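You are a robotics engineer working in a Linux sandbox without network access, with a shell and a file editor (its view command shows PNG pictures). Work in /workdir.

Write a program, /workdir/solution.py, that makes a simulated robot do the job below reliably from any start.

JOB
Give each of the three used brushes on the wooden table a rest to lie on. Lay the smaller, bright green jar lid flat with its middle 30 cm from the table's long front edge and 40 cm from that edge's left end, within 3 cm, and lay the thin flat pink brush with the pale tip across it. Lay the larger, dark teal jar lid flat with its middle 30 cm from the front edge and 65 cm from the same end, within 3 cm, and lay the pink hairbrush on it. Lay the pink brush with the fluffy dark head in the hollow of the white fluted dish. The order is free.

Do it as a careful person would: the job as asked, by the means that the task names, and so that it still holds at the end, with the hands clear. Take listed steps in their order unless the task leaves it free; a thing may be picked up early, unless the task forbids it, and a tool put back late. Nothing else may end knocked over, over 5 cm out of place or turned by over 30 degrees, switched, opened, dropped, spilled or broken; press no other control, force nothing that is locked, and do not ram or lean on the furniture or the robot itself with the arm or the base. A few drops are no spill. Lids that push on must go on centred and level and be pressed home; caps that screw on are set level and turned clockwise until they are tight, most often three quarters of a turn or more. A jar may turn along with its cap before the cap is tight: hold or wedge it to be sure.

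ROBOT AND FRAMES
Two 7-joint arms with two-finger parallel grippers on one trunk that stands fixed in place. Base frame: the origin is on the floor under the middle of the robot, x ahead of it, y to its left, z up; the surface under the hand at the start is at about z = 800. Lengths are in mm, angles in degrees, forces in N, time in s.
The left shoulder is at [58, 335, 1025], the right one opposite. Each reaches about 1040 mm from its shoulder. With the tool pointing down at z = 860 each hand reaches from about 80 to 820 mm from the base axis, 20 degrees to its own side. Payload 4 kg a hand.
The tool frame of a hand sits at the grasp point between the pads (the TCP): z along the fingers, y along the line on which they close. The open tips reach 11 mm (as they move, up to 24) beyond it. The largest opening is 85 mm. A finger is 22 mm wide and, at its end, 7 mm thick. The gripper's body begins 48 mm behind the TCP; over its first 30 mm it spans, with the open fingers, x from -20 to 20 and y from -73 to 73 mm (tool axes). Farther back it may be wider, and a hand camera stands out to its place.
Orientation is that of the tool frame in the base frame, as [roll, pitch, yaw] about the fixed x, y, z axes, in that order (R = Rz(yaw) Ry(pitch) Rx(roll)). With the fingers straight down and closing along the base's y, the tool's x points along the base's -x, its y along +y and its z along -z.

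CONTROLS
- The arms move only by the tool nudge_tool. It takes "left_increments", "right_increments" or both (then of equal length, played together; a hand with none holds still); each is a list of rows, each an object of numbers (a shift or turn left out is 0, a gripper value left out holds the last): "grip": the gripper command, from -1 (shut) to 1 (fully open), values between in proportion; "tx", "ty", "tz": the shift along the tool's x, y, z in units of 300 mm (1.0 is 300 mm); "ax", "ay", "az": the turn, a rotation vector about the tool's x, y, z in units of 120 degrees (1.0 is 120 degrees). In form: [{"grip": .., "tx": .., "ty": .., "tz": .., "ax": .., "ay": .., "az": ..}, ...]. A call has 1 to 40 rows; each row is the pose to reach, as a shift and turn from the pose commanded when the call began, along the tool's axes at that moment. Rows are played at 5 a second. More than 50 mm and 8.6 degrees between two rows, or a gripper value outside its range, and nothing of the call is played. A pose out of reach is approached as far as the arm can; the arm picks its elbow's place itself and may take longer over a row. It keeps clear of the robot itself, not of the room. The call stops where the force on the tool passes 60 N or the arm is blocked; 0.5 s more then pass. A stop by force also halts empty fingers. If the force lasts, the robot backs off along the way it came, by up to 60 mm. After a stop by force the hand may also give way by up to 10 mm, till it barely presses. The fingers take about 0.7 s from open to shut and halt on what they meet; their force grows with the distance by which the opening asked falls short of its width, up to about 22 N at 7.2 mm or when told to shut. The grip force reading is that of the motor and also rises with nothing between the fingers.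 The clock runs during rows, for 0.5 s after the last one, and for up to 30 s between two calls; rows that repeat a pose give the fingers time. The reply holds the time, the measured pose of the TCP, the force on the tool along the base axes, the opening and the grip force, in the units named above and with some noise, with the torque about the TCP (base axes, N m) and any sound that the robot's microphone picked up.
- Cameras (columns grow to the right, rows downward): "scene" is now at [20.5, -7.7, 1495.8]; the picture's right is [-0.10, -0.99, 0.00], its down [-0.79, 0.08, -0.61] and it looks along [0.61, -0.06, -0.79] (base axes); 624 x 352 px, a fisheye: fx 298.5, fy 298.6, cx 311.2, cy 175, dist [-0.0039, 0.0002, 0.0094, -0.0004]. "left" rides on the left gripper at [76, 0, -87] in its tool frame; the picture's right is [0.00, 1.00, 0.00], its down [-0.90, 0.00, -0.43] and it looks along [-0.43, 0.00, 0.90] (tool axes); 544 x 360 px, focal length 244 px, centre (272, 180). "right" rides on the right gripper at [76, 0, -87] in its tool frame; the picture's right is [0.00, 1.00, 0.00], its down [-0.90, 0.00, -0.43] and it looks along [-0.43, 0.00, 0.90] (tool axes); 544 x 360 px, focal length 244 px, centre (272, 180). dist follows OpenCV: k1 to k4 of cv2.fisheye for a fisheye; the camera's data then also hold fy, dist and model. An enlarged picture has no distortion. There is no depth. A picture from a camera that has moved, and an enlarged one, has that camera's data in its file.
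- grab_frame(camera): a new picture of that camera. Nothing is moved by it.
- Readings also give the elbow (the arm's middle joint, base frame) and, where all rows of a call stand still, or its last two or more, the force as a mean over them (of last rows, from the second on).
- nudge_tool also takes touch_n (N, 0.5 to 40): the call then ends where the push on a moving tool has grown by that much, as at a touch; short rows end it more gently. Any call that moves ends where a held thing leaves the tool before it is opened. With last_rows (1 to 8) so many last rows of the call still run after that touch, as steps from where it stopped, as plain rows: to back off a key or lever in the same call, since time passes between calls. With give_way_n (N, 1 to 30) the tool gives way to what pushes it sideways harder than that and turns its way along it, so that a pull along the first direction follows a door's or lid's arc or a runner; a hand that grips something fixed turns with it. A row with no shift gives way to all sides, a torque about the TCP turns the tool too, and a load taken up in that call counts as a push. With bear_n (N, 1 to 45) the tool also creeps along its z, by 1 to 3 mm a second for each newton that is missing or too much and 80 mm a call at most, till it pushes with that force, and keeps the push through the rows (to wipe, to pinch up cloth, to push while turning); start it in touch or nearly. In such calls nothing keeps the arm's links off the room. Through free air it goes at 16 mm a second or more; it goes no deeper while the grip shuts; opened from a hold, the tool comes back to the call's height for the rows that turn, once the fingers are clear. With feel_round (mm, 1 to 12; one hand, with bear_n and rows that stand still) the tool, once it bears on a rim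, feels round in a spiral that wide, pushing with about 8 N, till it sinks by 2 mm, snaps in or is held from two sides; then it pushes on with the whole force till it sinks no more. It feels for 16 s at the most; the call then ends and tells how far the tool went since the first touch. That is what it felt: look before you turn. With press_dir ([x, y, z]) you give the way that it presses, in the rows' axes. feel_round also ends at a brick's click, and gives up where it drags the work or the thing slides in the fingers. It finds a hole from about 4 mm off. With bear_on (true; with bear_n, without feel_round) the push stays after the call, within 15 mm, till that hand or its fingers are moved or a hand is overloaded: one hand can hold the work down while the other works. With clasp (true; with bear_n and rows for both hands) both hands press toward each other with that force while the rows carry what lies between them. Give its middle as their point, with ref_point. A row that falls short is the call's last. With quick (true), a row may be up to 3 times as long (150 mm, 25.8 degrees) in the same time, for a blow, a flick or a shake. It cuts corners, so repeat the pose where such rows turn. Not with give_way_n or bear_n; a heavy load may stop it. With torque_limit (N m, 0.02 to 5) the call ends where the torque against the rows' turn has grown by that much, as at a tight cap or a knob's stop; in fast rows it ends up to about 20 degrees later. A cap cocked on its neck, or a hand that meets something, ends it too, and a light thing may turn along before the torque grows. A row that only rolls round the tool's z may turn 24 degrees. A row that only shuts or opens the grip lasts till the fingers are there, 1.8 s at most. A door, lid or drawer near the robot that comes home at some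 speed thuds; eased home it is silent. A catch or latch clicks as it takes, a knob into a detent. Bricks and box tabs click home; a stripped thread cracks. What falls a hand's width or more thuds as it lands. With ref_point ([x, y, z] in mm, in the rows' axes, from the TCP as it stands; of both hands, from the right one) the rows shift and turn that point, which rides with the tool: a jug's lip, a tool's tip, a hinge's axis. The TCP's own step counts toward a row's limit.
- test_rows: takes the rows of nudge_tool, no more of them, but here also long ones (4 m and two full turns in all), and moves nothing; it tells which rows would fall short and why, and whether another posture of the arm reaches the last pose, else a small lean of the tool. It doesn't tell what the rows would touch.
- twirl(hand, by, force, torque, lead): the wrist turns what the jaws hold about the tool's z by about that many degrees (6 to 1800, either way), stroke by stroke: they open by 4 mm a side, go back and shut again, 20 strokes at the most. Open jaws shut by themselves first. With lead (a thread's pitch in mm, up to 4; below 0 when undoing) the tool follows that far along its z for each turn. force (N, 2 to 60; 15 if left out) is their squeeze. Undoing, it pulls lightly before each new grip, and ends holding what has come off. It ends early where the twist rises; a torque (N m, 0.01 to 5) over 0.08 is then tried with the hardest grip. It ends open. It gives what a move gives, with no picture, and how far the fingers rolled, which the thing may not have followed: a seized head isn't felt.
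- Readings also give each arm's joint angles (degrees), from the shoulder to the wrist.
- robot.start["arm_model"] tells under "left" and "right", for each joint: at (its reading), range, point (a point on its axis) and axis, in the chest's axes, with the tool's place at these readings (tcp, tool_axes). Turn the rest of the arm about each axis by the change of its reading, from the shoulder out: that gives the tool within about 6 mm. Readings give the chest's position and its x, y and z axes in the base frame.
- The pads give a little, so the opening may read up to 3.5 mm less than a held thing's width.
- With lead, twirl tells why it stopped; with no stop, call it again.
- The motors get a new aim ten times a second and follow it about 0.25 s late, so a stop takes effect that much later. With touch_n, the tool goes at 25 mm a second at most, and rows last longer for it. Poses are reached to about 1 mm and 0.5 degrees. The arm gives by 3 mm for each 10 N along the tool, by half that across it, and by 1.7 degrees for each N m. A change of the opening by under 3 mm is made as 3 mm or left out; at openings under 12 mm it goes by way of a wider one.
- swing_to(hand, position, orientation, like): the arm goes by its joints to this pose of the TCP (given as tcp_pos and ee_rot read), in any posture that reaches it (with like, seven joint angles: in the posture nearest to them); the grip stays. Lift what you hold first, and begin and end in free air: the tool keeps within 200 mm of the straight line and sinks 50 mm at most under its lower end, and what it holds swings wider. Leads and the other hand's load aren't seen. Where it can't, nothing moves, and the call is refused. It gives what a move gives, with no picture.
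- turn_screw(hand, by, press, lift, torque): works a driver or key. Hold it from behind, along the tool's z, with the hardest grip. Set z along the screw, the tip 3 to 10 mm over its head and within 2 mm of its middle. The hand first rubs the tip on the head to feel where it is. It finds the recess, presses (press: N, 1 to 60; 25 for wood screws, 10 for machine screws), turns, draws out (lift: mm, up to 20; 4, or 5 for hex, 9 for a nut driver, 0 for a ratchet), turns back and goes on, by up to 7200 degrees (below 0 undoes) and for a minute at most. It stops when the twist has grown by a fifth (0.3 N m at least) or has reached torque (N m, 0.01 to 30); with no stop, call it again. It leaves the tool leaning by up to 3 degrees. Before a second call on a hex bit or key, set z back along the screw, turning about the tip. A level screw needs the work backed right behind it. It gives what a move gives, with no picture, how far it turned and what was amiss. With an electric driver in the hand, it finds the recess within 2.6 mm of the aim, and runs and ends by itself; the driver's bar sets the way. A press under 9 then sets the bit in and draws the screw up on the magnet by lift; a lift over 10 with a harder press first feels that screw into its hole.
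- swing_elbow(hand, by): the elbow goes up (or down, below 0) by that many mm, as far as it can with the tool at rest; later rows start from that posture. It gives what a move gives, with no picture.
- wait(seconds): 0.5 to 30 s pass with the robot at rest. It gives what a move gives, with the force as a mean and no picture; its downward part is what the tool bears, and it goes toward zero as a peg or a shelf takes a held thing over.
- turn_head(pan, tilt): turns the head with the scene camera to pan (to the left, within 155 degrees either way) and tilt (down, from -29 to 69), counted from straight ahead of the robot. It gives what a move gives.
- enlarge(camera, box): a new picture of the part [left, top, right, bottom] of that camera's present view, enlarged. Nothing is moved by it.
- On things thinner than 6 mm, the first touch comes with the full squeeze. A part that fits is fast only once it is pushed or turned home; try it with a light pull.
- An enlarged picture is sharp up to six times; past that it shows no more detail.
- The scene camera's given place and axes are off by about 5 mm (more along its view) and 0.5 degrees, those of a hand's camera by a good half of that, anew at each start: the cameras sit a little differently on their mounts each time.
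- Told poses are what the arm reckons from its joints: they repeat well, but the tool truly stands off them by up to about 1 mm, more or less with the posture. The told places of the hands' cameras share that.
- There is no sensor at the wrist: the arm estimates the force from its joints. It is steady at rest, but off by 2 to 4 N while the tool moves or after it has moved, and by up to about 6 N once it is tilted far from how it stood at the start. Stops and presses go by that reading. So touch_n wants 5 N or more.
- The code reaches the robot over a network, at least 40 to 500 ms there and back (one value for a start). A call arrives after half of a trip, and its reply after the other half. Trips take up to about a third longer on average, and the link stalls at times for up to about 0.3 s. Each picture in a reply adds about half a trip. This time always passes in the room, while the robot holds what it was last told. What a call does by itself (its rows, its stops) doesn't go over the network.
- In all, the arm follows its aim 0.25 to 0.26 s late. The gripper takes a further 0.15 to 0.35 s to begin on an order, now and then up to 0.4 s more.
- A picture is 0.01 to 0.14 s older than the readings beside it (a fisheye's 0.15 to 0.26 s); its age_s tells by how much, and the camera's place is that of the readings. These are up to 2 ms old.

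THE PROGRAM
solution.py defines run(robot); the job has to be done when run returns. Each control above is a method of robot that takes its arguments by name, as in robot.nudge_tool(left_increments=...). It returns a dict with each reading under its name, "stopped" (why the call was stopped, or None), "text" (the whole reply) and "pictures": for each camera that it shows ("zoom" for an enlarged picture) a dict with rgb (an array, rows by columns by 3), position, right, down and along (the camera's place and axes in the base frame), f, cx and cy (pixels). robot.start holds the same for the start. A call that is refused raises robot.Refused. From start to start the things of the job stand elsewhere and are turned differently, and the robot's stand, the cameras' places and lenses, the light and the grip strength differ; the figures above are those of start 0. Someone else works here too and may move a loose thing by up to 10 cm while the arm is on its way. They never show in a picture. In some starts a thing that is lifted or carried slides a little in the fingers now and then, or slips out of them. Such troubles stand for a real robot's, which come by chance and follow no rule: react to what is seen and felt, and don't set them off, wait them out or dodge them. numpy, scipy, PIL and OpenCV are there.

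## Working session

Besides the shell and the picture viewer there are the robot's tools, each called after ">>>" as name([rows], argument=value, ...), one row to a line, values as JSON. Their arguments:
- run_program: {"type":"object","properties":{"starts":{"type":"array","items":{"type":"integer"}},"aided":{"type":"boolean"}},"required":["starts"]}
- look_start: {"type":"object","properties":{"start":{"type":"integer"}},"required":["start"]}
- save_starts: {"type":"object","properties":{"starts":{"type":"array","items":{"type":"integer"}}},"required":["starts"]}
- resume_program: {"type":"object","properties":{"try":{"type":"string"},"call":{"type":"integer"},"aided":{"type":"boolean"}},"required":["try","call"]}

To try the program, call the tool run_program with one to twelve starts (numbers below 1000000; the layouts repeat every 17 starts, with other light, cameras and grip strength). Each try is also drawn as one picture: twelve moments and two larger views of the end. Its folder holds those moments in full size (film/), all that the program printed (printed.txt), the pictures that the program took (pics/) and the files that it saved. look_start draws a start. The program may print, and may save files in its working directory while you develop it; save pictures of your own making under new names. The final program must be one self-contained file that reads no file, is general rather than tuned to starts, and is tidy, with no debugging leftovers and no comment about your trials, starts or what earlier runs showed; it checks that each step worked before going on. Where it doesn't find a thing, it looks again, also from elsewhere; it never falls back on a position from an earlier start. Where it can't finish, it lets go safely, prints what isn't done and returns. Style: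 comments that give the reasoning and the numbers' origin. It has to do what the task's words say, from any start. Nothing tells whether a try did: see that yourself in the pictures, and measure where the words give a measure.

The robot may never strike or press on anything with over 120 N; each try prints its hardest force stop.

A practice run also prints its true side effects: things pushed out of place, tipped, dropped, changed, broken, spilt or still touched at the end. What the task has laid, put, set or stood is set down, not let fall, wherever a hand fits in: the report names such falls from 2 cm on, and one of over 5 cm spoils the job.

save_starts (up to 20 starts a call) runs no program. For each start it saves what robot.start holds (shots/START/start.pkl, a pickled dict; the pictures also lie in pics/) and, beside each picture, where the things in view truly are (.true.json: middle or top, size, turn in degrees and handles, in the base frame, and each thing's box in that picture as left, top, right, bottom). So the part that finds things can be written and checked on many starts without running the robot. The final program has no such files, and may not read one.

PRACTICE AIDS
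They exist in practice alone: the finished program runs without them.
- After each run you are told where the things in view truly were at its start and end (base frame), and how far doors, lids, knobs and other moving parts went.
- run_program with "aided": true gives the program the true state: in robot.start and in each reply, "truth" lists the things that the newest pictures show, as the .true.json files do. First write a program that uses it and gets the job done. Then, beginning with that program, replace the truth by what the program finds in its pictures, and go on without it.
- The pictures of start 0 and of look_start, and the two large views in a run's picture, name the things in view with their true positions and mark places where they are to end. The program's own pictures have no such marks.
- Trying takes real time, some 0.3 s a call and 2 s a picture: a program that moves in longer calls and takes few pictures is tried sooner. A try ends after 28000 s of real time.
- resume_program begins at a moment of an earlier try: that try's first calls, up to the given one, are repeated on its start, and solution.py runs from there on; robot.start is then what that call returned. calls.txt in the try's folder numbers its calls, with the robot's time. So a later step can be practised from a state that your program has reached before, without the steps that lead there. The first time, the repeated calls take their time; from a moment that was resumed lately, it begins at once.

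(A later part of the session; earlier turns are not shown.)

```bash
cd /workdir && sed -n 660,1000p dev/main.py; cat dev/inject.py; cat dev/dbg.py
```

```text
        arm.travel(arm.pose_at(pose, arm.azimuth(pose) + turn), z)
        return arm

    def find(self, arm, things):
        """See these things anew, from where the hand is or from other sides, or forget them."""
        missing = self.look(arm, things)
        for z, turn in ((HIGH_Z, 0), (HOVER_Z, 100), (HOVER_Z, -100)):
            if missing:
                missing = self.look(self.hover(missing[0], z, turn), missing)
        for thing in missing:
            del self.poses[thing]

    def inspect(self, thing):
        if thing in self.poses:
            self.find(self.hover(thing, HIGH_Z if thing is DISH else HOVER_Z), [thing])

    def correct_head(self):
        """The head may see all things 30 mm off their places; a hand's look tells by how much."""
        rough = {rest: self.poses[rest] for rest in RESTS.values() if rest in self.poses}
        for rest in rough:
            self.inspect(rest)
        errors = [(rough[rest] - self.poses[rest])[:2] for rest in rough if rest in self.poses]
        if errors:
            self.head_error = np.median(errors, axis=0)

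    def measure_spots(self, survey):
        """Find the table's corner with the head, then exactly with the left hand.

        The head also sees the table's front face and so puts the edge up to 20 mm too near. The
        hand looks from over the table top, where no side face shows.
        """
        for views in itertools.chain([survey], self.overviews()):
            rough = locate(CORNER, views, *WORKSPACE)
            if rough is None:
                continue
            arm = self.arm_for(rough)
            for inset, heading in ((130, -135), (160, 135), (100, -45)):
                spot = place([(inset, -inset)], rough)[0]
                arm.travel(arm.pose_at(spot, rough[2] + heading), 1060)
                corner = locate(CORNER, [arm.view()], rough, 45)
                if corner is not None:
                    corner[2] = (corner[2] + rough[2]) / 2      # both are good to half a degree
                    self.spots = {lid: place([uv], corner)[0] for lid, uv in SPOTS.items()}
                    return
        raise Stuck(f"the {CORNER.name} is nowhere to be seen")

    def map_table(self, survey):
        """Note the table's border, and all on it that is neither wood nor a thing of the job."""
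        grid = plane(*WORKSPACE, 8)
        wood = read(survey, "wood", grid) > 0.5
        top = ndimage.binary_fill_holes(ndimage.binary_opening(wood))
        cells = grid[ndimage.binary_opening(top & ~wood)]
        # Nothing tells their height, so they count as a jar's; the border has none.
        others = np.array([(x, y, 5, 50) for x, y, _ in cells]).reshape(-1, 4)
        eye = survey[0].position
        for thing, share in itertools.product(self.poses, (0, 0.5, 1)):
            cover = self.bulk(thing)        # seen from the head, it also covers a strip behind it
            stretch = 1 / (1 - share * cover[:, 3:] / (eye[2] - TABLE_Z))
            cover[:, :2] = eye[:2] + (cover[:, :2] - eye[:2]) * stretch
            others = others[gaps(others, cover).min(axis=1) > 15]
        border = [(x, y, 0, 0) for x, y, _ in grid[ndimage.binary_dilation(top) & ~top]]
        self.clutter = np.vstack([others, np.reshape(border, (-1, 4))])
        self.table = grid[::3, ::3][top[::3, ::3]][:, :2]

    def review(self):
        """Look over everything with the head, and with a hand at what seems to have moved."""
        survey = self.survey()
        seen = {thing: self.sight(thing, survey, pose, 30) for thing, pose in self.poses.items()}
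        moved = [thing for thing, pose in seen.items()
                 if pose is None or distance(pose, self.poses[thing]) > SLACK]
        for thing in moved:
            self.inspect(thing)
        self.map_table(survey)

    # ---- planning

    def plan_grasp(self, arm, thing):
        """The grip that leaves the fingers most room and asks for the least lean and turning."""
        pose = self.poses[thing]
        support = self.support(thing, pose)
        obstacles = self.obstacles(but=thing)
        if thing.headings is ROUND:
            heading, turns = arm.azimuth(pose), range(-90, 91, 15)
        else:
            heading, turns = pose[2], (0, 180)
        options = []
        for (rank, (u, width, thickness)), turn in itertools.product(enumerate(thing.grips), turns):
            choice, opening = (thing, rank, turn), min(85, width + 30)
            hand = arm.pose_at(place([(u, 0)], pose)[0], heading + turn)
            lean = arm.lean_for(hand, HOVER_Z)
            fingers = place(finger_discs(opening), hand)
            blocked, tight = (max(0, lift_over(fingers, obstacles, m) - support) for m in (3, 20))
            cost = (1000 * (not arm.reaches(hand, HOVER_Z, lean)) + 5 * blocked + 0.2 * tight
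                    + 15 * rank + 20 * self.misses[choice]
                    + 2 * abs(lean) + 0.04 * abs(hand[2] - arm.yaw))
            # The shut pads end 1.5 mm over the support, or over a low neighbour if that leaves
            # them 4 mm to hold. Leaning swings them forward and lowers one corner (11 mm out).
            tip, (cos, sin) = tip_reach(width), unit(lean)
            drop = 1.5 + (blocked if blocked < thickness - 4 else 0) + tip * cos + 11 * abs(sin)
            hand[:2] -= tip * sin * unit(hand[2])
            inside = place([pose - hand], (0, 0, -hand[2]))[0]
            grasp = Grasp(thing, choice, hand, TABLE_Z + support + drop, lean,
                          opening, width, inside, drop)
            options.append((cost, grasp))
        return min(options, key=lambda option: option[0])[1]

    def plan_landing(self, arm, grasp, goal):
        """The hand's pose that puts the seat on the goal, turned for room and little else."""
        obstacles = self.obstacles(but=grasp.thing)
        obstacles = obstacles[obstacles[:, 3] > goal[2]]
        seat = place([(grasp.thing.seat, 0)], grasp.inside)
        options = []
        for yaw in arm.yaw + np.arange(-180, 180, 10):
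            hand = arm.pose_at(goal[:2] - place(seat, (0, 0, yaw))[0], yaw)
            load = place(grasp.load(grasp.opening), hand)
            in_the_way = obstacles[None, :, 3] > goal[2] + load[:, None, 3]
            room = gaps(load, obstacles)[in_the_way].min(initial=40)
            cost = (1000 * (not arm.reaches(hand, HOVER_Z, grasp.lean))
                    - room + 0.1 * abs(hand[2] - arm.yaw))
            options.append((cost, hand))
        return min(options, key=lambda option: option[0])[1]

    def blocker(self, thing):
        """Another brush that lies where the thing has to go, or that lies on this lid."""
        needed = [(*self.goal(thing)[:2], 44, 0)] if self.goal(thing) else []
        if thing in SPOTS and thing in self.poses:
            needed.append((*self.poses[thing][:2], 36, 0))
        for brush in RESTS:
            if needed and brush is not thing and brush in self.poses:
                if gaps(np.array(needed), self.bulk(brush)).min() < 0:
                    return brush
        return None

    def free_spot(self, brush):
        """A goal on the bare table for a brush that is in the way: near, and toward the robot."""
        pose = self.poses[brush]
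        taken = np.vstack([self.obstacles(but=brush), [(*s, 36, 0) for s in self.spots.values()]])
        for cell in sorted(self.table, key=lambda cell: distance(cell, pose) + 0.5 * cell[0]):
            if gaps(place(brush.bulk, (*cell, pose[2])), taken).min() > 45:
                return (*cell, 0.0)
        raise Stuck(f"there is no room to put the {brush.name} aside")

    # ---- handling

    def pick(self, arm, thing):
        """Come down on the thing and grip it. Returns the grasp, or None if that failed."""
        arm.travel(self.plan_grasp(arm, thing).hand, HOVER_Z)
        self.find(arm, [thing])
        if thing not in self.poses:
            return None
        grasp = self.plan_grasp(arm, thing)
        if distance(grasp.hand, arm.tcp) > 35 or arm.tcp[2] > HOVER_Z + 5:
            return None     # it was seen from too far off to aim by
        arm.move(grasp.hand, HOVER_Z, grasp.lean, grasp.opening)
        arm.move(grasp.hand, grasp.z, grasp.lean, pace=5, touch_n=7)
        aim = self.poses[thing]
        if self.look(arm, [thing]) or distance(aim, self.poses[thing]) > 8:
            print(f"The {thing.name} is not between the fingers; looking for it again.")
            return None
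        if distance(grasp.hand, arm.tcp) < 4 and arm.tcp[2] < grasp.z + 3:
            arm.grip(0)
            if arm.holds() and 0.6 * grasp.width < arm.opening < grasp.width + 8:
                grasp.width = arm.opening
                return grasp
            arm.grip(grasp.opening)
        print(f"The fingers did not get hold of the {thing.name}; trying again.")
        self.misses[grasp.choice] += 1
        return None

    def check_hold(self, arm, grasp, stopped=None):
        self.poses[grasp.thing] = grasp.thing_pose(arm.pose)
        if not stopped and not arm.holds(grasp.width):
            arm.wait(0.5)   # one more reading, so as not to let go of what is still held
        if stopped or not arm.holds(grasp.width):
            raise LostHold(stopped or "the grip changed")

    def carry(self, arm, grasp, hand):
        """Carry the thing just over what lies on its way, in short legs with a check after each.

        Fingers that lose a brush may catch its bristles; they must not drag it far.
        """
        obstacles = self.obstacles(but=grasp.thing)
        legs = math.ceil(max(1, distance(hand, arm.pose) / 60, abs(hand[2] - arm.yaw) / 30))
        for start, end in itertools.pairwise(np.linspace(arm.pose, hand, legs + 1)):
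            swept = place(grasp.load(grasp.width), np.linspace(start, end, 6)).reshape(-1, 4)
            z = TABLE_Z + grasp.drop + lift_over(swept, obstacles, 15) + CLEARANCE
            if z > arm.tcp[2] + 3:
                self.check_hold(arm, grasp, arm.move(start, z, grasp.lean, pace=15))
            elif z < arm.tcp[2] - 3:
                self.check_hold(arm, grasp, arm.move(start, z, grasp.lean, pace=5, touch_n=8))
            self.check_hold(arm, grasp, arm.move(end, z, grasp.lean, pace=20))

    def lower(self, arm, grasp, height):
        """Lower the thing till it touches, slowly from just over the height where it should."""
        hand, on_table = arm.pose, TABLE_Z + grasp.drop
        if grasp.height(arm.tcp[2]) > height + 8:
            arm.move(hand, on_table + height + 5, pace=5, touch_n=7)
        for _ in range(2):      # the force reading can jump as the arm starts, like a touch
            if arm.holds() and grasp.height(arm.tcp[2]) > height + 1.5:
                arm.move(hand, on_table - 4, pace=1.5, touch_n=5)

    def deliver(self, arm, grasp, aside):
        """Set the gripped thing down on its goal or aside; False if it had to go back instead."""
        thing = grasp.thing
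        self.carry(arm, grasp, self.plan_landing(arm, grasp, aside or self.goal(thing)))
        # On the way the thing may have slid along the pads, and its rest may have been moved.
        views = [arm.view()]
        pose = locate(thing, views, self.poses[thing], 30, grasp.height(arm.tcp[2]))
        if pose is not None:
            grasp.inside[0] = (pose[:2] - arm.tcp[:2]) @ unit(arm.yaw)
        if thing in RESTS and not aside:
            self.update([RESTS[thing]], views)
        goal = aside or self.goal(thing)
        self.carry(arm, grasp, self.plan_landing(arm, grasp, goal))
        self.lower(arm, grasp, goal[2])
        self.check_hold(arm, grasp)
        if grasp.height(arm.tcp[2]) < goal[2] + CLEARANCE:
            return True
        print(f"Something is in the way of the {thing.name}; taking it back.")
        unknown = place(grasp.load(grasp.width), arm.pose)
        unknown[:, 3] = grasp.height(arm.tcp[2])
        self.clutter = np.vstack([self.clutter, unknown])
        self.carry(arm, grasp, grasp.hand)
        self.lower(arm, grasp, grasp.height(grasp.z))
        self.check_hold(arm, grasp)
        return False

    def shift(self, thing, aside=None):
        """One try at taking a thing to its goal (or aside), and a look at how it ended."""
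        arm = self.arm_for(self.poses[thing], aside or self.goal(thing))
        grasp = self.pick(arm, thing)
        if grasp is None:
            return
        hindered = False
        try:
            hindered = not self.deliver(arm, grasp, aside)
            self.unsettled.discard(thing)
        except (LostHold, self.robot.Refused) as trouble:
            print(f"Lost the hold on the {thing.name} ({trouble}); taking it up anew.")
            self.unsettled.add(thing)
            hindered = arm.holds(grasp.width)
            if arm.holds():
                self.lower(arm, grasp, 0)
        arm.grip(grasp.opening)
        arm.travel(arm.pose, HOVER_Z)
        rest = RESTS.get(thing)
        near_rest = rest in self.poses and distance(self.poses[rest], arm.tcp) < 200
        self.find(arm, [rest, thing] if near_rest else [thing])
        if hindered:
            self.review()

    def arrange(self, brush, rest):
        """Put the rest on its spot, if it has one, and the brush on the rest."""
        if rest is DISH and not self.in_place(brush):
            self.inspect(DISH)      # the way over its rim has to be known beforehand
        while not (self.in_place(rest) and self.in_place(brush)):
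            self.tries[brush] += 1
            if self.tries[brush] > TRIES:
                raise Stuck(f"{TRIES} tries did not get it onto its rest")
            thing = brush if self.in_place(rest) else rest
            if blocker := self.blocker(thing):
                self.shift(blocker, aside=self.free_spot(blocker))
            elif thing in self.poses:
                self.shift(thing)
            elif self.search([thing]):
                raise Stuck(f"the {thing.name} is nowhere to be seen")

    def work(self):
        self.search(THINGS)
        self.correct_head()
        survey = self.survey()
        self.update(RESTS, survey, *WORKSPACE)      # the brushes, now with the head corrected
        self.map_table(survey)
        self.measure_spots(survey)
        for _ in range(3):
            for brush, rest in RESTS.items():
                try:
                    self.arrange(brush, rest)
                except Stuck as reason:
                    print(f"Leaving the {brush.name} for now: {reason}.")
            self.review()
            if not self.undone():
                return


def run(robot):
    job = Job(robot)
    try:
        job.work()
    except (Stuck, robot.Refused) as reason:
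        print(f"Stopping: {reason}.")
    for arm in job.arms:
        arm.park()
    for thing in job.undone():
        print(f"Not done: the {thing.name} is not known to be in its place.")
    if not job.undone():
        print("Done: both lids are on their spots and each brush is on its rest.")


# ======== development fault injection (not part of the final program)
_deliver = Job.deliver
_done = set()
def _scenario(job):
    # told apart by the dish's place, since the program does not know its start number
    table = SCENARIOS
    return min(table, key=lambda row: distance(row[0], job.poses[DISH]) + distance(row[1], job.spots[GREEN_LID]))[2:]
def _inject(self, arm, grasp, aside):
    name, d = _scenario(self)
    if grasp.thing.name == name and not _done:
        _done.add(1)
        hand = self.plan_landing(arm, grasp, self.goal(grasp.thing))
        share = 1 - d / distance(hand, arm.pose)
        self.carry(arm, grasp, arm.pose + (hand - arm.pose) * share)
        print('INJECT drop', name, d, 'from height %.0f' % grasp.height(arm.tcp[2]))
        arm.grip(85)
        self.check_hold(arm, grasp)
    return _deliver(self, arm, grasp, aside)
Job.deliver = _inject
SCENARIOS = [
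    ((495, -374), (620, 150), 'fluffy brush', 175),   # 0
    ((494, -489), (670, 150), 'fluffy brush', 150),   # 1
    ((452, -355), (620, 200), 'fluffy brush', 130),   # 2
    ((455, -448), (620, 150), 'fluffy brush', 110),   # 3
    ((455, -416), (620, 150), 'fluffy brush', 85),    # 4
    ((388, -403), (570, 100), 'fluffy brush', 55),    # 6
]


# ======== development wrapper (not part of the final program)
import json as _json
_f = open('debug.txt', 'w'); _n = [0]; _log = []; _truth = {}
def _w(*a): print(*a, file=_f, flush=True)
_print = print
def print(*a, **k):
    _print(*a, **k)
    if 'file' not in k: _print('>>>', *a, file=_f, flush=True)
def _r(x, d=1): return np.round(np.array(x, float), d).tolist()
class _Robot:
    def __init__(s, r): s.r = r; s.start = r.start; s.Refused = r.Refused; s.state = dict(r.start)
    def __getattr__(s, name):
        def call(**kw):
            rep = getattr(s.r, name)(**kw); _n[0] += 1; s.state.update(rep)
            if name in ('grab_frame', 'enlarge'):
                cam = kw['camera']
                _log.append(dict(call=_n[0], cam=cam, truth=rep.get('truth', []), state={k: s.state[k] for k in s.state if k.startswith(cam + '_')}))
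                _json.dump(_log, open('log2.json', 'w')); _w(_n[0], name, cam)
            elif name == 'nudge_tool':
                h = 'left' if 'left_increments' in kw else 'right'
                snd = [l for l in rep['text'].split('\n') if 'sound' in l or 'hear' in l]
                _w(_n[0], 't%.0f' % rep['time_s'], h, len(kw[h + '_increments']), kw.get('touch_n', ''), rep[h + '_tcp_pos'], _r(rep[h + '_ee_rot'], 0), 'F', rep[h + '_force'], 'w', rep[h + '_gripper_width'], rep[h + '_gripper_force'], 'j', _r(rep[h + '_joint angles'], 0)[2::2], rep['stopped'] or '', *snd)
            else: _w(_n[0], name, kw)
            for t in rep.get('truth', []):
                if t['name'] in ('lid', 'flat mask brush', 'hairbrush', 'makeup brush', 'pie dish'):
                    key = t['name'] + str(t['centre'] + [t['yaw'], t['tilt']])
                    if key not in _truth: _truth[key] = 1; _w('        truth', key)
            return rep
        return call
_fit = fit
def fit(thing, views, expected, reach, height=0.0):
    r = _fit(thing, views, expected, reach, height)
    if reach != 20 or r[1] * r[2] > 0.5: _w('      fit', thing.name, 'reach', reach, 'h %.0f' % height, _r(r[0]), 'moved %.0f' % distance(r[0], expected), 'q %.2f seen %.2f' % r[1:])
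    return r
_run = run
def run(robot): _run(_Robot(robot))
```

```bash
cd /workdir && ls runs | tail -20; cat dev/show.sh; cat dev/land.py; for s in 0 1 2 3 4 6; do echo == $s; cat runs/013_start$s/printed.txt; done
```

```text
011_start108
011_start109
011_start110
011_start111
012_start101
012_start103
012_start110
012_start111
012_start120
012_start121
012_start122
012_start123
012_start124
012_start15
013_start0
013_start1
013_start2
013_start3
013_start4
013_start6
#!/bin/sh
# compact view of a debug log
sed -e 's/\[-\?180.0, -\?0.0, /[/' -e 's/\[-\?180.0, /[/' -e 's/ F \[[^]]*\]//' -e 's/ j \[[^]]*\]//' -e 's/stopped in row \([0-9]*\) ([a-z]* hand): \(.\{24\}\).*/STOP\1 \2/' -e 's/\.0\([],]\)/\1/g' -e 's/      fit/  fit/' runs/$1/debug.txt | awk -v a=$2 -v b=$3 '/^[0-9]/{n=$1} n>=a && n<=b' | cut -c1-130
import sys,re,glob,collections
import numpy as np
A=collections.defaultdict(list)
for d in sys.argv[1:]:
    base=None; last=None
    for l in open(d+'/debug.txt'):
        m=re.match(r'\d+ t\d+ (\w+) \d+ (\d*) ?(\[.*?\]) (\[.*?\]) F (\[.*?\]) w (\S+) (\S+)',l)
        if not m: continue
        p=eval(m.group(3)); w=float(m.group(6)); f=float(m.group(7))
        if f>10:
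            if base is None: base=p[2]; w0=w
            if m.group(2)=='5': A['lid' if w>69 else 'hair' if w>20 else 'fluffy' if w>13 else 'flat'].append((round(p[2]-base,1),round(w-w0,1),d[5:]))
        else: base=None
for k,v in A.items():
    v.sort(); print(k,len(v),'median',np.median([x[0] for x in v]),v[:2],v[-3:], 'dw',min(x[1] for x in v),max(x[1] for x in v))
== 0
INJECT drop fluffy brush 175 from height 57
Lost the hold on the fluffy brush (the grip changed); taking it up anew.
Done: both lids are on their spots and each brush is on its rest.
== 1
INJECT drop fluffy brush 150 from height 57
Lost the hold on the fluffy brush (the grip changed); taking it up anew.
Something is in the way of the fluffy brush; taking it back.
The fluffy brush is not between the fingers; looking for it again.
Done: both lids are on their spots and each brush is on its rest.
== 2
INJECT drop fluffy brush 130 from height 57
Lost the hold on the fluffy brush (the grip changed); taking it up anew.
Done: both lids are on their spots and each brush is on its rest.
== 3
INJECT drop fluffy brush 110 from height 57
Lost the hold on the fluffy brush (the grip changed); taking it up anew.
Done: both lids are on their spots and each brush is on its rest.
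== 4
INJECT drop fluffy brush 85 from height 57
Lost the hold on the fluffy brush (the grip changed); taking it up anew.
Done: both lids are on their spots and each brush is on its rest.
== 6
INJECT drop fluffy brush 55 from height 56
Lost the hold on the fluffy brush (the grip changed); taking it up anew.
Lost the hold on the green lid (stopped in row 4 (left hand): the held thing left the tool; the commanded pose is now the measured one); taking it up anew.
Done: both lids are on their spots and each brush is on its rest.
```

```bash
cd /workdir && for s in 2 3 4 6; do echo == $s; awk '/INJECT/{f=1} f' runs/013_start$s/debug.txt | grep -E "makeup|>>>| 5 \[| 7 \[|right 2  " | cut -c1-170 | head -48; done
```

```text
== 2
>>> INJECT drop fluffy brush 130 from height 57
74 t131 right 2  [417.5, -230.8, 882.5] [180.0, 0.0, -90.0] F [0.2, 0.7, 1.0] w 85.2 0.1 j [30.0, -16.0, -88.0] 
        truth makeup brush[419.0, -239.0, 858.0, -90.0, 31]
>>> Lost the hold on the fluffy brush (the grip changed); taking it up anew.
76 t134 right 2  [417.5, -230.8, 882.5] [180.0, 0.0, -90.0] F [0.2, 0.7, 1.2] w 43.9 0.1 j [30.0, -16.0, -88.0] 
77 t135 right 2  [417.5, -231.2, 900.4] [180.0, 0.0, -90.0] F [-1.1, -0.1, -0.2] w 43.9 0.0 j [31.0, -14.0, -90.0] 
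78 t136 right 2  [417.7, -230.3, 899.7] [180.0, 0.0, -90.0] F [-1.3, 0.4, 0.8] w 85.2 0.1 j [31.0, -14.0, -90.0] 
80 t138 right 2  [417.4, -230.3, 899.5] [-180.0, 0.0, -87.0] F [-0.4, 1.0, 0.8] w 85.2 0.0 j [30.0, -14.0, -88.0] 
82 t141 right 2  [417.1, -229.7, 900.5] [180.0, 0.0, -91.0] F [-0.4, 0.9, 0.8] w 44.4 0.1 j [31.0, -14.0, -92.0] 
83 t143 right 7 7 [417.0, -229.8, 871.0] [180.0, 0.0, -91.0] F [-0.4, 0.7, -0.3] w 44.4 0.1 j [30.0, -17.0, -89.0] 
85 t145 right 2  [417.1, -229.7, 871.2] [180.0, 0.0, -91.0] F [-0.4, 0.5, -0.3] w 13.9 24.2 j [30.0, -17.0, -89.0] 
        truth makeup brush[417.0, -239.0, 858.0, -91.0, 32]
86 t146 right 2  [417.4, -229.5, 883.4] [-180.0, -0.0, -91.0] F [0.3, 1.0, -1.1] w 13.9 23.4 j [31.0, -15.0, -91.0] 
        truth makeup brush[418.0, -239.0, 871.0, -91.0, 32]
        truth makeup brush[428.0, -282.0, 869.0, -91.0, 32]
        truth makeup brush[441.0, -324.0, 870.0, -91.0, 32]
        truth makeup brush[451.0, -366.0, 870.0, -91.0, 32]
        truth makeup brush[452.0, -366.0, 853.0, -91.0, 28]
92 t155 right 2  [451.5, -355.7, 863.6] [180.0, 0.0, -92.0] F [-0.8, -0.5, 2.7] w 13.9 23.5 j [30.0, -19.0, -69.0] 
        truth makeup brush[452.0, -364.0, 851.0, -92.0, 26]
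93 t157 right 7 7 [451.6, -355.4, 837.1] [180.0, 0.0, -92.0] F [-0.8, 1.6, 1.0] w 13.9 24.1 j [28.0, -21.0, -66.0] 
        truth makeup brush[452.0, -362.0, 825.0, -92.0, 17]
94 t158 right 12 5 [451.7, -355.2, 834.9] [-180.0, 0.0, -92.0] F [-1.2, 1.0, 0.4] w 13.9 24.0 j [28.0, -22.0, -66.0] stopped in row 4 (right hand): the force on the tool 
        truth makeup brush[453.0, -362.0, 823.0, -93.0, 17]
95 t160 right 10 5 [451.7, -355.2, 834.8] [-180.0, 0.0, -92.0] F [-1.1, 1.3, 0.4] w 13.9 24.0 j [28.0, -22.0, -66.0] stopped in row 3 (right hand): the force on the tool 
96 t161 right 2  [451.7, -355.2, 834.9] [-180.0, 0.0, -92.0] F [-1.0, 1.1, -0.6] w 43.7 0.1 j [28.0, -22.0, -66.0] 
        truth makeup brush[453.0, -362.0, 823.0, -93.0, 18]
98 t165 right 2  [451.4, -355.6, 900.0] [-180.0, 0.0, -91.0] F [-1.2, -0.2, 0.1] w 85.2 0.1 j [32.0, -16.0, -71.0] 
      fit fluffy brush reach 160 h 7 [452.0, -361.4, 269.1] moved 6 q 0.89 seen 1.00
104 t179 left 18 7 [495.6, 320.0, 817.4] [-180.0, -0.0, -62.0] F [-0.3, -0.6, 0.4] w 85.2 0.2 j [-10.0, 10.0, 52.0] 
113 t190 left 3 7 [620.8, 203.0, 822.1] [180.0, 0.0, -62.0] F [-1.7, -2.4, 0.9] w 71.5 23.9 j [-10.0, 9.0, 43.0] 
114 t192 left 7 5 [621.9, 202.1, 817.9] [180.0, 0.0, -62.0] F [0.6, -0.8, 1.5] w 71.5 23.6 j [-10.0, 9.0, 43.0] stopped in row 6 (left hand): the force on the tool change
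122 t206 left 16 7 [360.7, 285.4, 825.4] [180.0, -0.0, -108.0] F [0.2, -0.9, 1.9] w 42.5 0.0 j [-21.0, 18.0, 81.0] 
134 t221 left 3 7 [619.9, 201.5, 840.5] [-180.0, 0.0, -108.0] F [-0.8, -1.4, 0.1] w 12.0 23.5 j [-20.0, 18.0, 82.0] 
135 t223 left 14 5 [620.3, 201.7, 835.2] [180.0, 0.0, -108.0] F [-0.5, 0.2, 2.6] w 12.0 23.5 j [-20.0, 18.0, 82.0] stopped in row 6 (left hand): the force on the tool cha
      fit fluffy brush reach 30 h 7 [455.4, -362.4, 268.5] moved 4 q 0.76 seen 1.00
>>> Done: both lids are on their spots and each brush is on its rest.
== 3
>>> INJECT drop fluffy brush 110 from height 57
72 t122 right 2  [435.5, -338.2, 883.3] [-180.0, 0.0, -85.0] F [-1.3, -0.7, 0.0] w 85.1 0.1 j [39.0, -21.0, -62.0] 
        truth makeup brush[436.0, -344.0, 851.0, -85.0, 24]
>>> Lost the hold on the fluffy brush (the grip changed); taking it up anew.
74 t125 right 2  [435.4, -338.2, 883.3] [-180.0, 0.0, -85.0] F [-1.4, -0.5, 0.1] w 44.5 0.0 j [39.0, -21.0, -62.0] 
75 t126 right 2  [435.5, -338.3, 899.5] [-180.0, 0.0, -85.0] F [-0.2, -0.7, -1.4] w 44.5 0.0 j [40.0, -19.0, -63.0] 
76 t128 right 2  [435.1, -337.8, 900.0] [180.0, -0.0, -85.0] F [-1.1, -1.5, 0.2] w 85.1 0.0 j [40.0, -19.0, -64.0] 
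80 t131 right 2  [431.7, -288.6, 900.2] [-180.0, 0.0, -85.0] F [1.4, -2.8, 2.0] w 44.5 0.0 j [40.0, -18.0, -72.0] 
81 t134 right 11 7 [432.0, -288.3, 851.4] [-180.0, 0.0, -85.0] F [-0.2, -1.7, 1.9] w 44.5 0.1 j [36.0, -24.0, -67.0] 
83 t136 right 2  [432.1, -288.2, 851.5] [-180.0, 0.0, -85.0] F [-0.4, -1.7, 2.0] w 14.7 22.5 j [36.0, -24.0, -67.0] 
        truth makeup brush[436.0, -344.0, 851.0, -85.0, 25]
        truth makeup brush[436.0, -344.0, 883.0, -85.0, 25]
        truth makeup brush[446.0, -399.0, 882.0, -85.0, 25]
        truth makeup brush[453.0, -454.0, 884.0, -84.0, 25]
88 t142 right 2  [450.2, -390.2, 882.5] [180.0, -0.0, -85.0] F [0.7, -0.1, 0.3] w 14.7 22.5 j [38.0, -21.0, -55.0] 
        truth makeup brush[454.0, -446.0, 882.0, -85.0, 25]
89 t144 right 10 7 [449.7, -390.5, 838.5] [-180.0, 0.0, -85.0] F [0.3, -0.9, 2.4] w 14.7 21.8 j [35.0, -27.0, -50.0] 
        truth makeup brush[453.0, -447.0, 844.0, -85.0, 19]
90 t147 right 13 5 [449.8, -390.2, 829.9] [180.0, 0.0, -85.0] F [-0.1, -1.4, 0.6] w 15.7 20.3 j [35.0, -28.0, -49.0] stopped in row 10 (right hand): the force on the tool
        truth makeup brush[453.0, -447.0, 839.0, -85.0, 15]
91 t148 right 2  [449.8, -390.2, 829.9] [180.0, 0.0, -85.0] F [-0.1, -1.6, 1.1] w 44.5 0.1 j [35.0, -28.0, -49.0] 
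        truth makeup brush[455.0, -441.0, 823.0, -85.0, 0]
93 t152 right 2  [449.6, -390.5, 899.8] [180.0, -0.0, -85.0] F [-1.1, -1.3, -0.7] w 85.1 0.1 j [40.0, -20.0, -56.0] 
      fit fluffy brush reach 160 h 7 [455.2, -440.5, 275.5] moved 5 q 0.97 seen 0.69
99 t166 left 18 7 [529.5, 180.3, 817.8] [180.0, 0.0, -63.0] F [0.2, 0.6, 1.4] w 85.1 0.1 j [-4.0, 4.0, 42.0] 
107 t175 left 3 7 [623.2, 150.2, 822.3] [180.0, 0.0, -63.0] F [0.1, 0.9, 1.4] w 71.5 26.4 j [-2.0, 2.0, 44.0] 
108 t177 left 8 5 [623.6, 151.0, 817.5] [180.0, 0.0, -63.0] F [0.1, 0.2, 1.6] w 71.5 27.1 j [-2.0, 2.0, 44.0] stopped in row 7 (left hand): the force on the tool changed 
116 t190 left 16 7 [399.9, 130.4, 825.7] [-180.0, 0.0, -90.0] F [-1.8, -1.0, 3.3] w 42.4 0.0 j [-11.0, 10.0, 50.0] 
127 t202 left 3 7 [625.3, 149.7, 840.3] [180.0, 0.0, -100.0] F [1.1, 0.1, 0.9] w 12.0 26.1 j [-13.0, 12.0, 75.0] 
128 t204 left 14 5 [625.4, 149.6, 835.2] [-180.0, 0.0, -100.0] F [1.2, 0.3, 2.4] w 12.0 26.5 j [-13.0, 12.0, 74.0] stopped in row 7 (left hand): the force on the tool cha
      fit fluffy brush reach 30 h 7 [457.7, -443.5, 275.2] moved 4 q 0.77 seen 1.00
>>> Done: both lids are on their spots and each brush is on its rest.
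== 4
>>> INJECT drop fluffy brush 85 from height 57
72 t120 right 2  [432.8, -333.8, 883.2] [180.0, -0.0, -90.0] F [-1.0, -0.9, 0.1] w 85.3 0.1 j [26.0, -13.0, -76.0] 
        truth makeup brush[433.0, -337.0, 845.0, -90.0, 20]
>>> Lost the hold on the fluffy brush (the grip changed); taking it up anew.
74 t122 right 2  [432.8, -333.8, 883.2] [180.0, -0.0, -90.0] F [-1.1, -0.9, 0.0] w 43.9 0.1 j [26.0, -13.0, -76.0] 
75 t123 right 2  [433.0, -333.3, 899.5] [-180.0, -0.0, -90.0] F [-0.7, 0.4, -0.8] w 43.9 0.0 j [26.0, -12.0, -77.0] 
76 t125 right 2  [432.8, -333.7, 900.0] [-180.0, 0.0, -90.0] F [-0.3, -0.4, -0.4] w 85.3 0.1 j [26.0, -12.0, -76.0] 
      fit fluffy brush reach 160 h 7 [431.3, -332.3, 271.0] moved 2 q 0.73 seen 1.00
78 t126 right 2  [431.4, -332.4, 900.1] [-180.0, -0.0, -89.0] F [-0.4, -0.6, -0.2] w 85.3 0.1 j [26.0, -11.0, -76.0] 
      fit fluffy brush reach 160 h 7 [431.8, -332.3, 271.3] moved 0 q 0.72 seen 1.00
80 t128 right 2  [431.4, -332.6, 900.1] [-180.0, 0.0, -89.0] F [-1.1, -0.1, -0.8] w 43.9 0.0 j [26.0, -12.0, -75.0] 
81 t132 right 15 7 [432.6, -333.0, 834.2] [-180.0, 0.0, -88.0] F [0.1, -2.1, 1.7] w 43.9 0.0 j [22.0, -17.0, -70.0] 
      fit fluffy brush reach 160 h 7 [430.8, -331.6, 271.2] moved 1 q 0.61 seen 1.00
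83 t134 right 2  [431.6, -332.2, 833.0] [180.0, 0.0, -89.0] F [-0.6, -0.4, -1.1] w 13.5 22.4 j [22.0, -18.0, -71.0] 
        truth makeup brush[432.0, -337.0, 845.0, -89.0, 20]
        truth makeup brush[432.0, -338.0, 895.0, -89.0, 19]
        truth makeup brush[442.0, -380.0, 895.0, -89.0, 19]
        truth makeup brush[453.0, -423.0, 895.0, -89.0, 20]
88 t140 right 2  [452.9, -413.1, 882.9] [180.0, 0.0, -89.0] F [-0.7, -0.6, -1.2] w 13.5 22.3 j [26.0, -15.0, -62.0] 
        truth makeup brush[453.0, -418.0, 895.0, -89.0, 20]
89 t142 right 10 7 [452.8, -412.7, 838.2] [180.0, 0.0, -89.0] F [-0.6, -0.2, 0.6] w 13.5 23.0 j [23.0, -18.0, -59.0] 
        truth makeup brush[453.0, -418.0, 850.0, -89.0, 20]
90 t144 right 12 5 [453.5, -412.6, 830.5] [-180.0, -0.0, -89.0] F [-2.1, -0.3, -0.2] w 13.5 23.0 j [23.0, -18.0, -59.0] stopped in row 8 (right hand): the force on the to
        truth makeup brush[454.0, -418.0, 843.0, -89.0, 17]
91 t146 right 2  [453.0, -412.7, 830.5] [-180.0, 0.0, -89.0] F [-2.1, -0.2, -0.1] w 43.9 0.1 j [23.0, -19.0, -59.0] 
        truth makeup brush[453.0, -410.0, 823.0, -88.0, 0]
93 t149 right 2  [453.3, -412.6, 899.3] [180.0, 0.0, -89.0] F [-0.6, 0.9, -0.2] w 85.3 0.0 j [27.0, -14.0, -63.0] 
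      fit fluffy brush reach 160 h 7 [451.8, -408.3, 271.8] moved 6 q 0.89 seen 1.00
99 t162 left 18 7 [530.2, 196.7, 816.4] [180.0, 0.0, -62.0] F [-0.5, -0.7, 1.3] w 85.3 0.1 j [-3.0, 3.0, 44.0] 
107 t171 left 3 7 [620.6, 150.1, 822.7] [180.0, 0.0, -62.0] F [-0.7, 0.5, -0.3] w 71.5 22.9 j [-2.0, 1.0, 43.0] 
108 t173 left 8 5 [621.5, 149.4, 817.2] [-180.0, 0.0, -62.0] F [-1.5, 0.0, 0.4] w 71.5 22.9 j [-1.0, 2.0, 43.0] stopped in row 8 (left hand): the force on the tool change
116 t185 left 16 7 [399.6, 146.8, 826.2] [180.0, 0.0, -90.0] F [-1.4, -0.6, 0.6] w 42.4 0.1 j [-11.0, 9.0, 53.0] 
127 t198 left 3 7 [622.5, 148.5, 841.4] [180.0, -0.0, -90.0] F [0.3, -0.2, 0.0] w 12.0 22.7 j [-10.0, 8.0, 67.0] 
128 t199 left 14 5 [623.0, 148.7, 835.8] [180.0, -0.0, -90.0] F [-1.4, 0.5, 1.5] w 12.0 23.1 j [-10.0, 8.0, 67.0] stopped in row 7 (left hand): the force on the tool chan
      fit fluffy brush reach 30 h 7 [449.3, -407.6, 270.1] moved 3 q 0.75 seen 1.00
>>> Done: both lids are on their spots and each brush is on its rest.
== 6
>>> INJECT drop fluffy brush 55 from height 56
74 t154 right 2  [377.8, -347.6, 882.4] [-180.0, 0.0, -85.0] F [-1.3, 0.3, 0.3] w 85.2 0.0 j [29.0, -12.0, -68.0] 
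        truth makeup brush[377.0, -352.0, 841.0, -84.0, 16]
>>> Lost the hold on the fluffy brush (the grip changed); taking it up anew.
76 t158 right 2  [377.8, -347.6, 882.4] [-180.0, 0.0, -85.0] F [-1.5, 0.3, 0.4] w 44.5 0.1 j [29.0, -12.0, -68.0] 
77 t159 right 2  [377.8, -347.7, 900.2] [-180.0, 0.0, -85.0] F [0.0, -0.7, -1.6] w 44.5 0.1 j [30.0, -10.0, -70.0] 
78 t161 right 2  [377.6, -347.6, 900.2] [180.0, 0.0, -85.0] F [-0.4, -0.6, -0.9] w 85.2 0.1 j [30.0, -10.0, -70.0] 
      fit fluffy brush reach 160 h 7 [378.0, -345.4, 275.8] moved 2 q 0.74 seen 1.00
80 t163 right 2  [377.7, -345.5, 900.1] [180.0, 0.0, -84.0] F [-0.9, -0.1, -0.5] w 85.2 0.1 j [30.0, -10.0, -70.0] 
      fit fluffy brush reach 160 h 7 [377.0, -347.4, 275.9] moved 2 q 0.73 seen 1.00
82 t166 right 2  [377.4, -346.8, 900.2] [-180.0, 0.0, -84.0] F [-0.1, -0.8, -0.9] w 44.0 0.2 j [30.0, -10.0, -69.0] 
83 t170 right 15 7 [376.8, -348.5, 832.2] [180.0, 0.0, -84.0] F [0.5, -0.4, 1.1] w 44.0 0.0 j [25.0, -18.0, -61.0] 
      fit fluffy brush reach 160 h 7 [378.0, -345.6, 274.4] moved 2 q 0.67 seen 1.00
85 t173 right 2  [376.9, -348.4, 832.4] [180.0, 0.0, -84.0] F [0.2, -0.3, 1.1] w 13.5 44.6 j [25.0, -18.0, -61.0] 
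        truth makeup brush[376.0, -352.0, 841.0, -84.0, 16]
        truth makeup brush[377.0, -351.0, 892.0, -84.0, 16]
        truth makeup brush[388.0, -405.0, 892.0, -84.0, 16]
        truth makeup brush[388.0, -405.0, 872.0, -84.0, 16]
90 t181 right 2  [388.6, -403.3, 863.7] [180.0, 0.0, -84.0] F [0.4, -0.3, -0.2] w 13.5 44.7 j [28.0, -16.0, -54.0] 
        truth makeup brush[388.0, -407.0, 872.0, -84.0, 16]
91 t184 right 7 7 [388.9, -403.0, 838.8] [180.0, 0.0, -84.0] F [0.6, 0.9, 0.2] w 13.5 45.1 j [26.0, -19.0, -52.0] 
        truth makeup brush[388.0, -406.0, 848.0, -84.0, 16]
92 t187 right 13 5 [389.2, -402.8, 831.0] [180.0, -0.0, -84.0] F [-0.8, -0.2, -0.4] w 13.5 44.9 j [26.0, -20.0, -51.0] stopped in row 9 (right hand): the force on the too
        truth makeup brush[389.0, -406.0, 840.0, -84.0, 15]
93 t188 right 2  [388.4, -402.9, 831.2] [180.0, -0.0, -84.0] F [-0.8, 0.3, 0.3] w 44.0 0.0 j [26.0, -20.0, -51.0] 
        truth makeup brush[387.0, -400.0, 823.0, -84.0, 0]
95 t192 right 2  [389.0, -402.6, 899.6] [-180.0, -0.0, -84.0] F [-0.6, -1.3, -1.1] w 85.2 0.1 j [31.0, -12.0, -59.0] 
      fit fluffy brush reach 160 h 7 [387.7, -397.3, 276.2] moved 3 q 0.91 seen 1.00
101 t209 left 18 7 [478.6, 254.6, 817.2] [180.0, 0.0, -56.0] F [2.1, 0.9, -0.4] w 85.2 0.0 j [-19.0, 17.0, 30.0] 
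>>> Lost the hold on the green lid (stopped in row 4 (left hand): the held thing left the tool; the commanded pose is now the measured one); taking it up anew.
115 t234 left 18 7 [540.4, 140.6, 817.1] [-180.0, -0.0, -52.0] F [1.0, 0.3, -0.7] w 85.2 0.0 j [-16.0, 15.0, 18.0] 
122 t245 left 3 7 [567.1, 100.8, 821.7] [-180.0, -0.0, -52.0] F [0.9, 0.4, 0.6] w 71.5 44.2 j [-16.0, 14.0, 17.0] 
123 t248 left 7 5 [568.2, 100.7, 817.3] [-180.0, -0.0, -52.0] F [0.1, 0.3, -0.6] w 71.5 44.6 j [-16.0, 14.0, 17.0] stopped in row 7 (left hand): the force on the tool cha
131 t265 left 16 7 [336.8, 203.0, 825.1] [180.0, 0.0, 28.0] F [1.9, 1.0, 1.8] w 42.5 0.1 j [-0.0, -0.0, -52.0] 
143 t284 left 3 7 [568.5, 101.4, 840.0] [-180.0, 0.0, 28.0] F [-0.1, -0.1, 0.8] w 12.0 45.2 j [1.0, -1.0, -51.0] 
144 t287 left 14 5 [569.4, 101.5, 834.4] [-180.0, 0.0, 28.0] F [0.4, -0.2, -0.2] w 12.0 44.9 j [1.0, -1.0, -51.0] stopped in row 9 (left hand): the force on the tool chan
      fit fluffy brush reach 30 h 7 [387.5, -400.6, 275.5] moved 3 q 0.80 seen 1.00
>>> Done: both lids are on their spots and each brush is on its rest.
```

```bash
cd /workdir && awk '/INJECT/{f=1} f' runs/013_start1/debug.txt | cut -c1-150 | sed -e 's/ F \[[^]]*\]//' -e 's/ j \[[^]]*\]//' | head -120
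```

```text
>>> INJECT drop fluffy brush 150 from height 57
75 t134 right 2  [471.8, -338.8, 882.5] [180.0, 0.0, -90.0] w 85.0 0.0 
        truth makeup brush[493.0, -372.0, 854.0, -97.0, 60]
76 wait {'seconds': 0.5}
>>> Lost the hold on the fluffy brush (the grip changed); taking it up anew.
77 t137 right 2  [471.8, -338.8, 882.5] [180.0, 0.0, -90.0] w 44.5 0.1 
        truth makeup brush[492.0, -373.0, 853.0, -93.0, 64]
78 t138 right 2  [471.5, -339.1, 899.9] [180.0, 0.0, -90.0] w 44.5 0.1 
        truth makeup brush[491.0, -373.0, 853.0, -93.0, 63]
79 t139 right 2  [472.6, -338.7, 900.4] [-180.0, 0.0, -90.0] w 85.0 0.1 
80 grab_frame right
      fit dish reach 160 h 0 [495.5, -490.2, 0.0] moved 3 q 0.63 seen 0.36
      fit fluffy brush reach 160 h 0 [492.8, -367.6, 270.4] moved 36 q 0.66 seen 0.85
      fit fluffy brush reach 15 h 45 [488.8, -371.3, 269.1] moved 5 q 0.81 seen 0.78
81 t141 right 2  [487.9, -371.4, 899.8] [-180.0, 0.0, -91.0] w 85.0 0.1 
82 grab_frame right
      fit fluffy brush reach 160 h 45 [488.6, -375.8, 270.2] moved 5 q 0.66 seen 0.96
83 t143 right 2  [488.7, -375.8, 899.9] [180.0, -0.0, -90.0] w 44.5 0.1 
84 t145 right 7 7 [489.3, -375.5, 871.0] [180.0, -0.0, -90.0] w 44.5 0.1 
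85 grab_frame right
      fit fluffy brush reach 160 h 45 [488.0, -376.6, 270.4] moved 1 q 0.61 seen 0.91
86 t148 right 2  [489.4, -375.5, 871.1] [180.0, -0.0, -90.0] w 14.0 41.6 
        truth makeup brush[493.0, -373.0, 853.0, -94.0, 64]
87 t149 right 2  [488.9, -375.9, 883.0] [180.0, 0.0, -90.0] w 14.0 42.0 
        truth makeup brush[493.0, -374.0, 865.0, -94.0, 64]
88 t150 right 4  [492.5, -433.0, 883.0] [180.0, -0.0, -90.0] w 14.0 42.1 
        truth makeup brush[496.0, -431.0, 864.0, -94.0, 64]
89 t152 right 4  [494.9, -490.2, 883.0] [180.0, 0.0, -90.0] w 14.0 41.9 
        truth makeup brush[499.0, -488.0, 864.0, -94.0, 64]
90 grab_frame right
        truth makeup brush[499.0, -488.0, 865.0, -94.0, 64]
      fit fluffy brush reach 30 h 57 [498.9, -490.4, 272.9] moved 4 q 0.41 seen 0.54
      fit dish reach 160 h 0 [496.0, -486.2, 0.0] moved 4 q 0.50 seen 0.42
91 t154 right 2  [496.2, -485.9, 882.7] [180.0, 0.0, -90.0] w 14.0 42.1 
        truth makeup brush[500.0, -484.0, 864.0, -94.0, 64]
92 t156 right 10 7 [496.8, -486.2, 859.8] [-179.0, -0.0, -90.0] w 14.0 42.1 stopped in row 7 (right hand):
        truth makeup brush[501.0, -483.0, 841.0, -93.0, 58]
93 t157 right 14 5 [497.1, -486.4, 857.0] [180.0, -0.0, -90.0] w 14.0 41.7 stopped in row 5 (right hand): t
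        truth makeup brush[501.0, -484.0, 838.0, -93.0, 58]
94 t159 right 13 5 [496.8, -486.2, 856.7] [180.0, -0.0, -90.0] w 14.0 41.2 stopped in row 4 (right hand): 
        truth makeup brush[501.0, -483.0, 838.0, -93.0, 58]
>>> Something is in the way of the fluffy brush; taking it back.
95 t160 right 3  [496.4, -486.5, 883.4] [180.0, 0.0, -90.0] w 14.0 41.7 
        truth makeup brush[500.0, -483.0, 865.0, -93.0, 58]
96 t162 right 4  [492.6, -430.8, 882.3] [180.0, 0.0, -90.0] w 14.0 41.4 
        truth makeup brush[496.0, -428.0, 864.0, -93.0, 58]
97 t163 right 4  [488.5, -375.9, 882.9] [180.0, -0.0, -90.0] w 14.0 41.9 
        truth makeup brush[492.0, -373.0, 864.0, -93.0, 58]
98 t164 right 3 7 [488.7, -376.0, 876.3] [180.0, -0.0, -90.0] w 14.0 41.9 
        truth makeup brush[493.0, -373.0, 858.0, -93.0, 58]
99 t166 right 20 5 [488.8, -375.7, 872.4] [180.0, -0.0, -90.0] w 14.0 41.8 stopped in row 6 (right hand): th
        truth makeup brush[493.0, -373.0, 854.0, -93.0, 58]
100 t168 right 2  [488.8, -375.7, 872.4] [180.0, -0.0, -90.0] w 44.1 0.0 
        truth makeup brush[493.0, -374.0, 852.0, -94.0, 64]
101 t170 right 3  [488.7, -375.2, 900.2] [-180.0, -0.0, -90.0] w 44.1 0.1 
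102 t171 right 2  [489.0, -375.7, 899.8] [-180.0, -0.0, -90.0] w 84.6 0.0 
103 grab_frame right
      fit dish reach 160 h 0 [495.0, -490.2, 0.0] moved 4 q 0.53 seen 0.46
      fit fluffy brush reach 160 h 45 [490.0, -377.7, 269.4] moved 2 q 0.63 seen 1.00
      fit fluffy brush reach 15 h 0 [490.0, -366.2, 272.3] moved 12 q 0.68 seen 1.00
104 t176 right 20  [350.7, -600.7, 1060.3] [-180.0, -0.0, 60.0] w 84.6 0.0 
105 turn_head {'pan': 0, 'tilt': 55}
106 enlarge scene
107 enlarge scene
      fit teal lid reach 30 h 0 [668.7, -102.0, 0.1] moved 4 q 0.32 seen 1.00
      fit dish reach 30 h 0 [495.0, -479.5, 0.0] moved 11 q 0.57 seen 1.00
      fit green lid reach 30 h 0 [586.5, 208.5, 0.0] moved 8 q 0.80 seen 1.00
      fit hairbrush reach 30 h 10 [668.6, -87.0, 270.6] moved 4 q 0.62 seen 1.00
      fit fluffy brush reach 30 h 45 [491.0, -359.0, 244.8] moved 7 q 0.42 seen 1.00
      fit flat brush reach 30 h 0 [465.8, 156.5, 103.6] moved 0 q 0.87 seen 1.00
108 t181 right 10  [489.0, -365.1, 898.6] [-180.0, 0.0, -4.0] w 84.6 0.2 
109 grab_frame right
      fit fluffy brush reach 160 h 45 [492.6, -365.0, 286.5] moved 3 q 0.62 seen 0.84
110 t185 right 10  [492.2, -365.8, 900.4] [-180.0, 0.0, -74.0] w 84.6 0.1 
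111 grab_frame right
      fit fluffy brush reach 160 h 45 [492.6, -377.7, 275.0] moved 13 q 0.71 seen 0.90
      fit fluffy brush reach 15 h 0 [483.8, -368.0, 276.1] moved 13 q 0.60 seen 1.00
112 t187 right 3  [483.6, -367.9, 900.4] [180.0, -0.0, -84.0] w 44.1 0.1 
113 t189 right 7 7 [484.0, -368.0, 870.1] [180.0, 0.0, -84.0] w 44.1 0.0 
114 grab_frame right
      fit fluffy brush reach 160 h 45 [489.6, -361.7, 271.2] moved 8 q 0.54 seen 0.92
>>> The fluffy brush is not between the fingers; looking for it again.
115 t191 right 3  [483.7, -368.2, 901.0] [-180.0, 0.0, -84.0] w 44.1 0.0 
116 t193 right 2  [489.7, -361.0, 899.3] [180.0, -0.0, -89.0] w 85.0 0.1 
117 grab_frame right
      fit fluffy brush reach 160 h 45 [489.0, -360.4, 268.8] moved 1 q 0.60 seen 1.00
118 t194 right 2  [489.6, -361.0, 900.7] [-180.0, -0.0, -91.0] w 44.5 0.2 
119 t197 right 7 7 [488.5, -360.0, 870.2] [180.0, 0.0, -91.0] w 44.5 0.1 
120 grab_frame right
      fit fluffy brush reach 160 h 45 [489.0, -366.2, 267.5] moved 6 q 0.57 seen 0.87
121 t199 right 2  [488.8, -359.8, 870.6] [180.0, 0.0, -92.0] w 14.0 42.4 
        truth makeup brush[493.0, -375.0, 852.0, -95.0, 65]
122 t200 right 2  [488.7, -359.7, 882.8] [180.0, 0.0, -92.0] w 14.0 41.5 
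        truth makeup brush[492.0, -375.0, 864.0, -95.0, 65]
123 t202 right 4  [491.2, -404.1, 883.4] [180.0, 0.0, -92.0] w 14.0 41.9 
        truth makeup brush[495.0, -419.0, 865.0, -95.0, 65]
124 t203 right 4  [492.4, -446.0, 883.0] [-180.0, -0.0, -92.0] w 14.0 41.8 
        truth makeup brush[496.0, -461.0, 864.0, -95.0, 65]
125 t204 right 4  [495.8, -490.7, 882.3] [180.0, 0.0, -91.0] w 14.0 42.0 
        truth makeup brush[500.0, -506.0, 864.0, -95.0, 65]
126 grab_frame right
        truth makeup brush[499.0, -505.0, 864.0, -95.0, 65]
      fit fluffy brush reach 30 h 56 [496.3, -507.2, 266.2] moved 17 q 0.48 seen 0.46
      fit dish reach 160 h 0 [495.5, -487.2, 0.0] moved 3 q 0.49 seen 0.42
127 t206 right 2  [495.7, -471.2, 883.5] [-180.0, 0.0, -92.0] w 14.0 41.9 
        truth makeup brush[499.0, -486.0, 865.0, -95.0, 65]
128 t209 right 11 7 [495.8, -470.7, 850.4] [180.0, -0.0, -92.0] w 14.0 41.9 stopped in row 10 (right hand):
        truth makeup brush[499.0, -485.0, 834.0, -95.0, 59]
129 t210 right 20 5 [495.4, -470.4, 847.7] [-180.0, -0.0, -91.0] w 14.0 41.6 stopped in row 5 (right hand):
        truth makeup brush[499.0, -485.0, 831.0, -95.0, 59]
130 t212 right 19 5 [496.1, -470.2, 844.8] [180.0, -0.0, -91.0] w 14.0 41.4 stopped in row 6 (right hand):
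        truth makeup brush[500.0, -485.0, 829.0, -95.0, 58]
131 t214 right 2  [495.4, -470.9, 845.4] [180.0, 0.0, -91.0] w 44.5 0.1 
        truth makeup brush[500.0, -484.0, 821.0, -95.0, 54]
132 t215 right 4  [495.7, -470.8, 900.0] [180.0, 0.0, -91.0] w 44.5 0.0 
133 t217 right 2  [495.3, -470.9, 899.7] [-180.0, 0.0, -91.0] w 85.0 0.1 
134 grab_frame right
      fit dish reach 160 h 0 [495.0, -488.8, 0.0] moved 2 q 0.62 seen 0.58
      fit fluffy brush reach 160 h 7 [497.7, -482.7, 268.4] moved 4 q 0.91 seen 0.96
135 t222 right 20  [350.3, -599.5, 1060.8] [-180.0, 0.0, 60.0] w 85.0 0.0 
```

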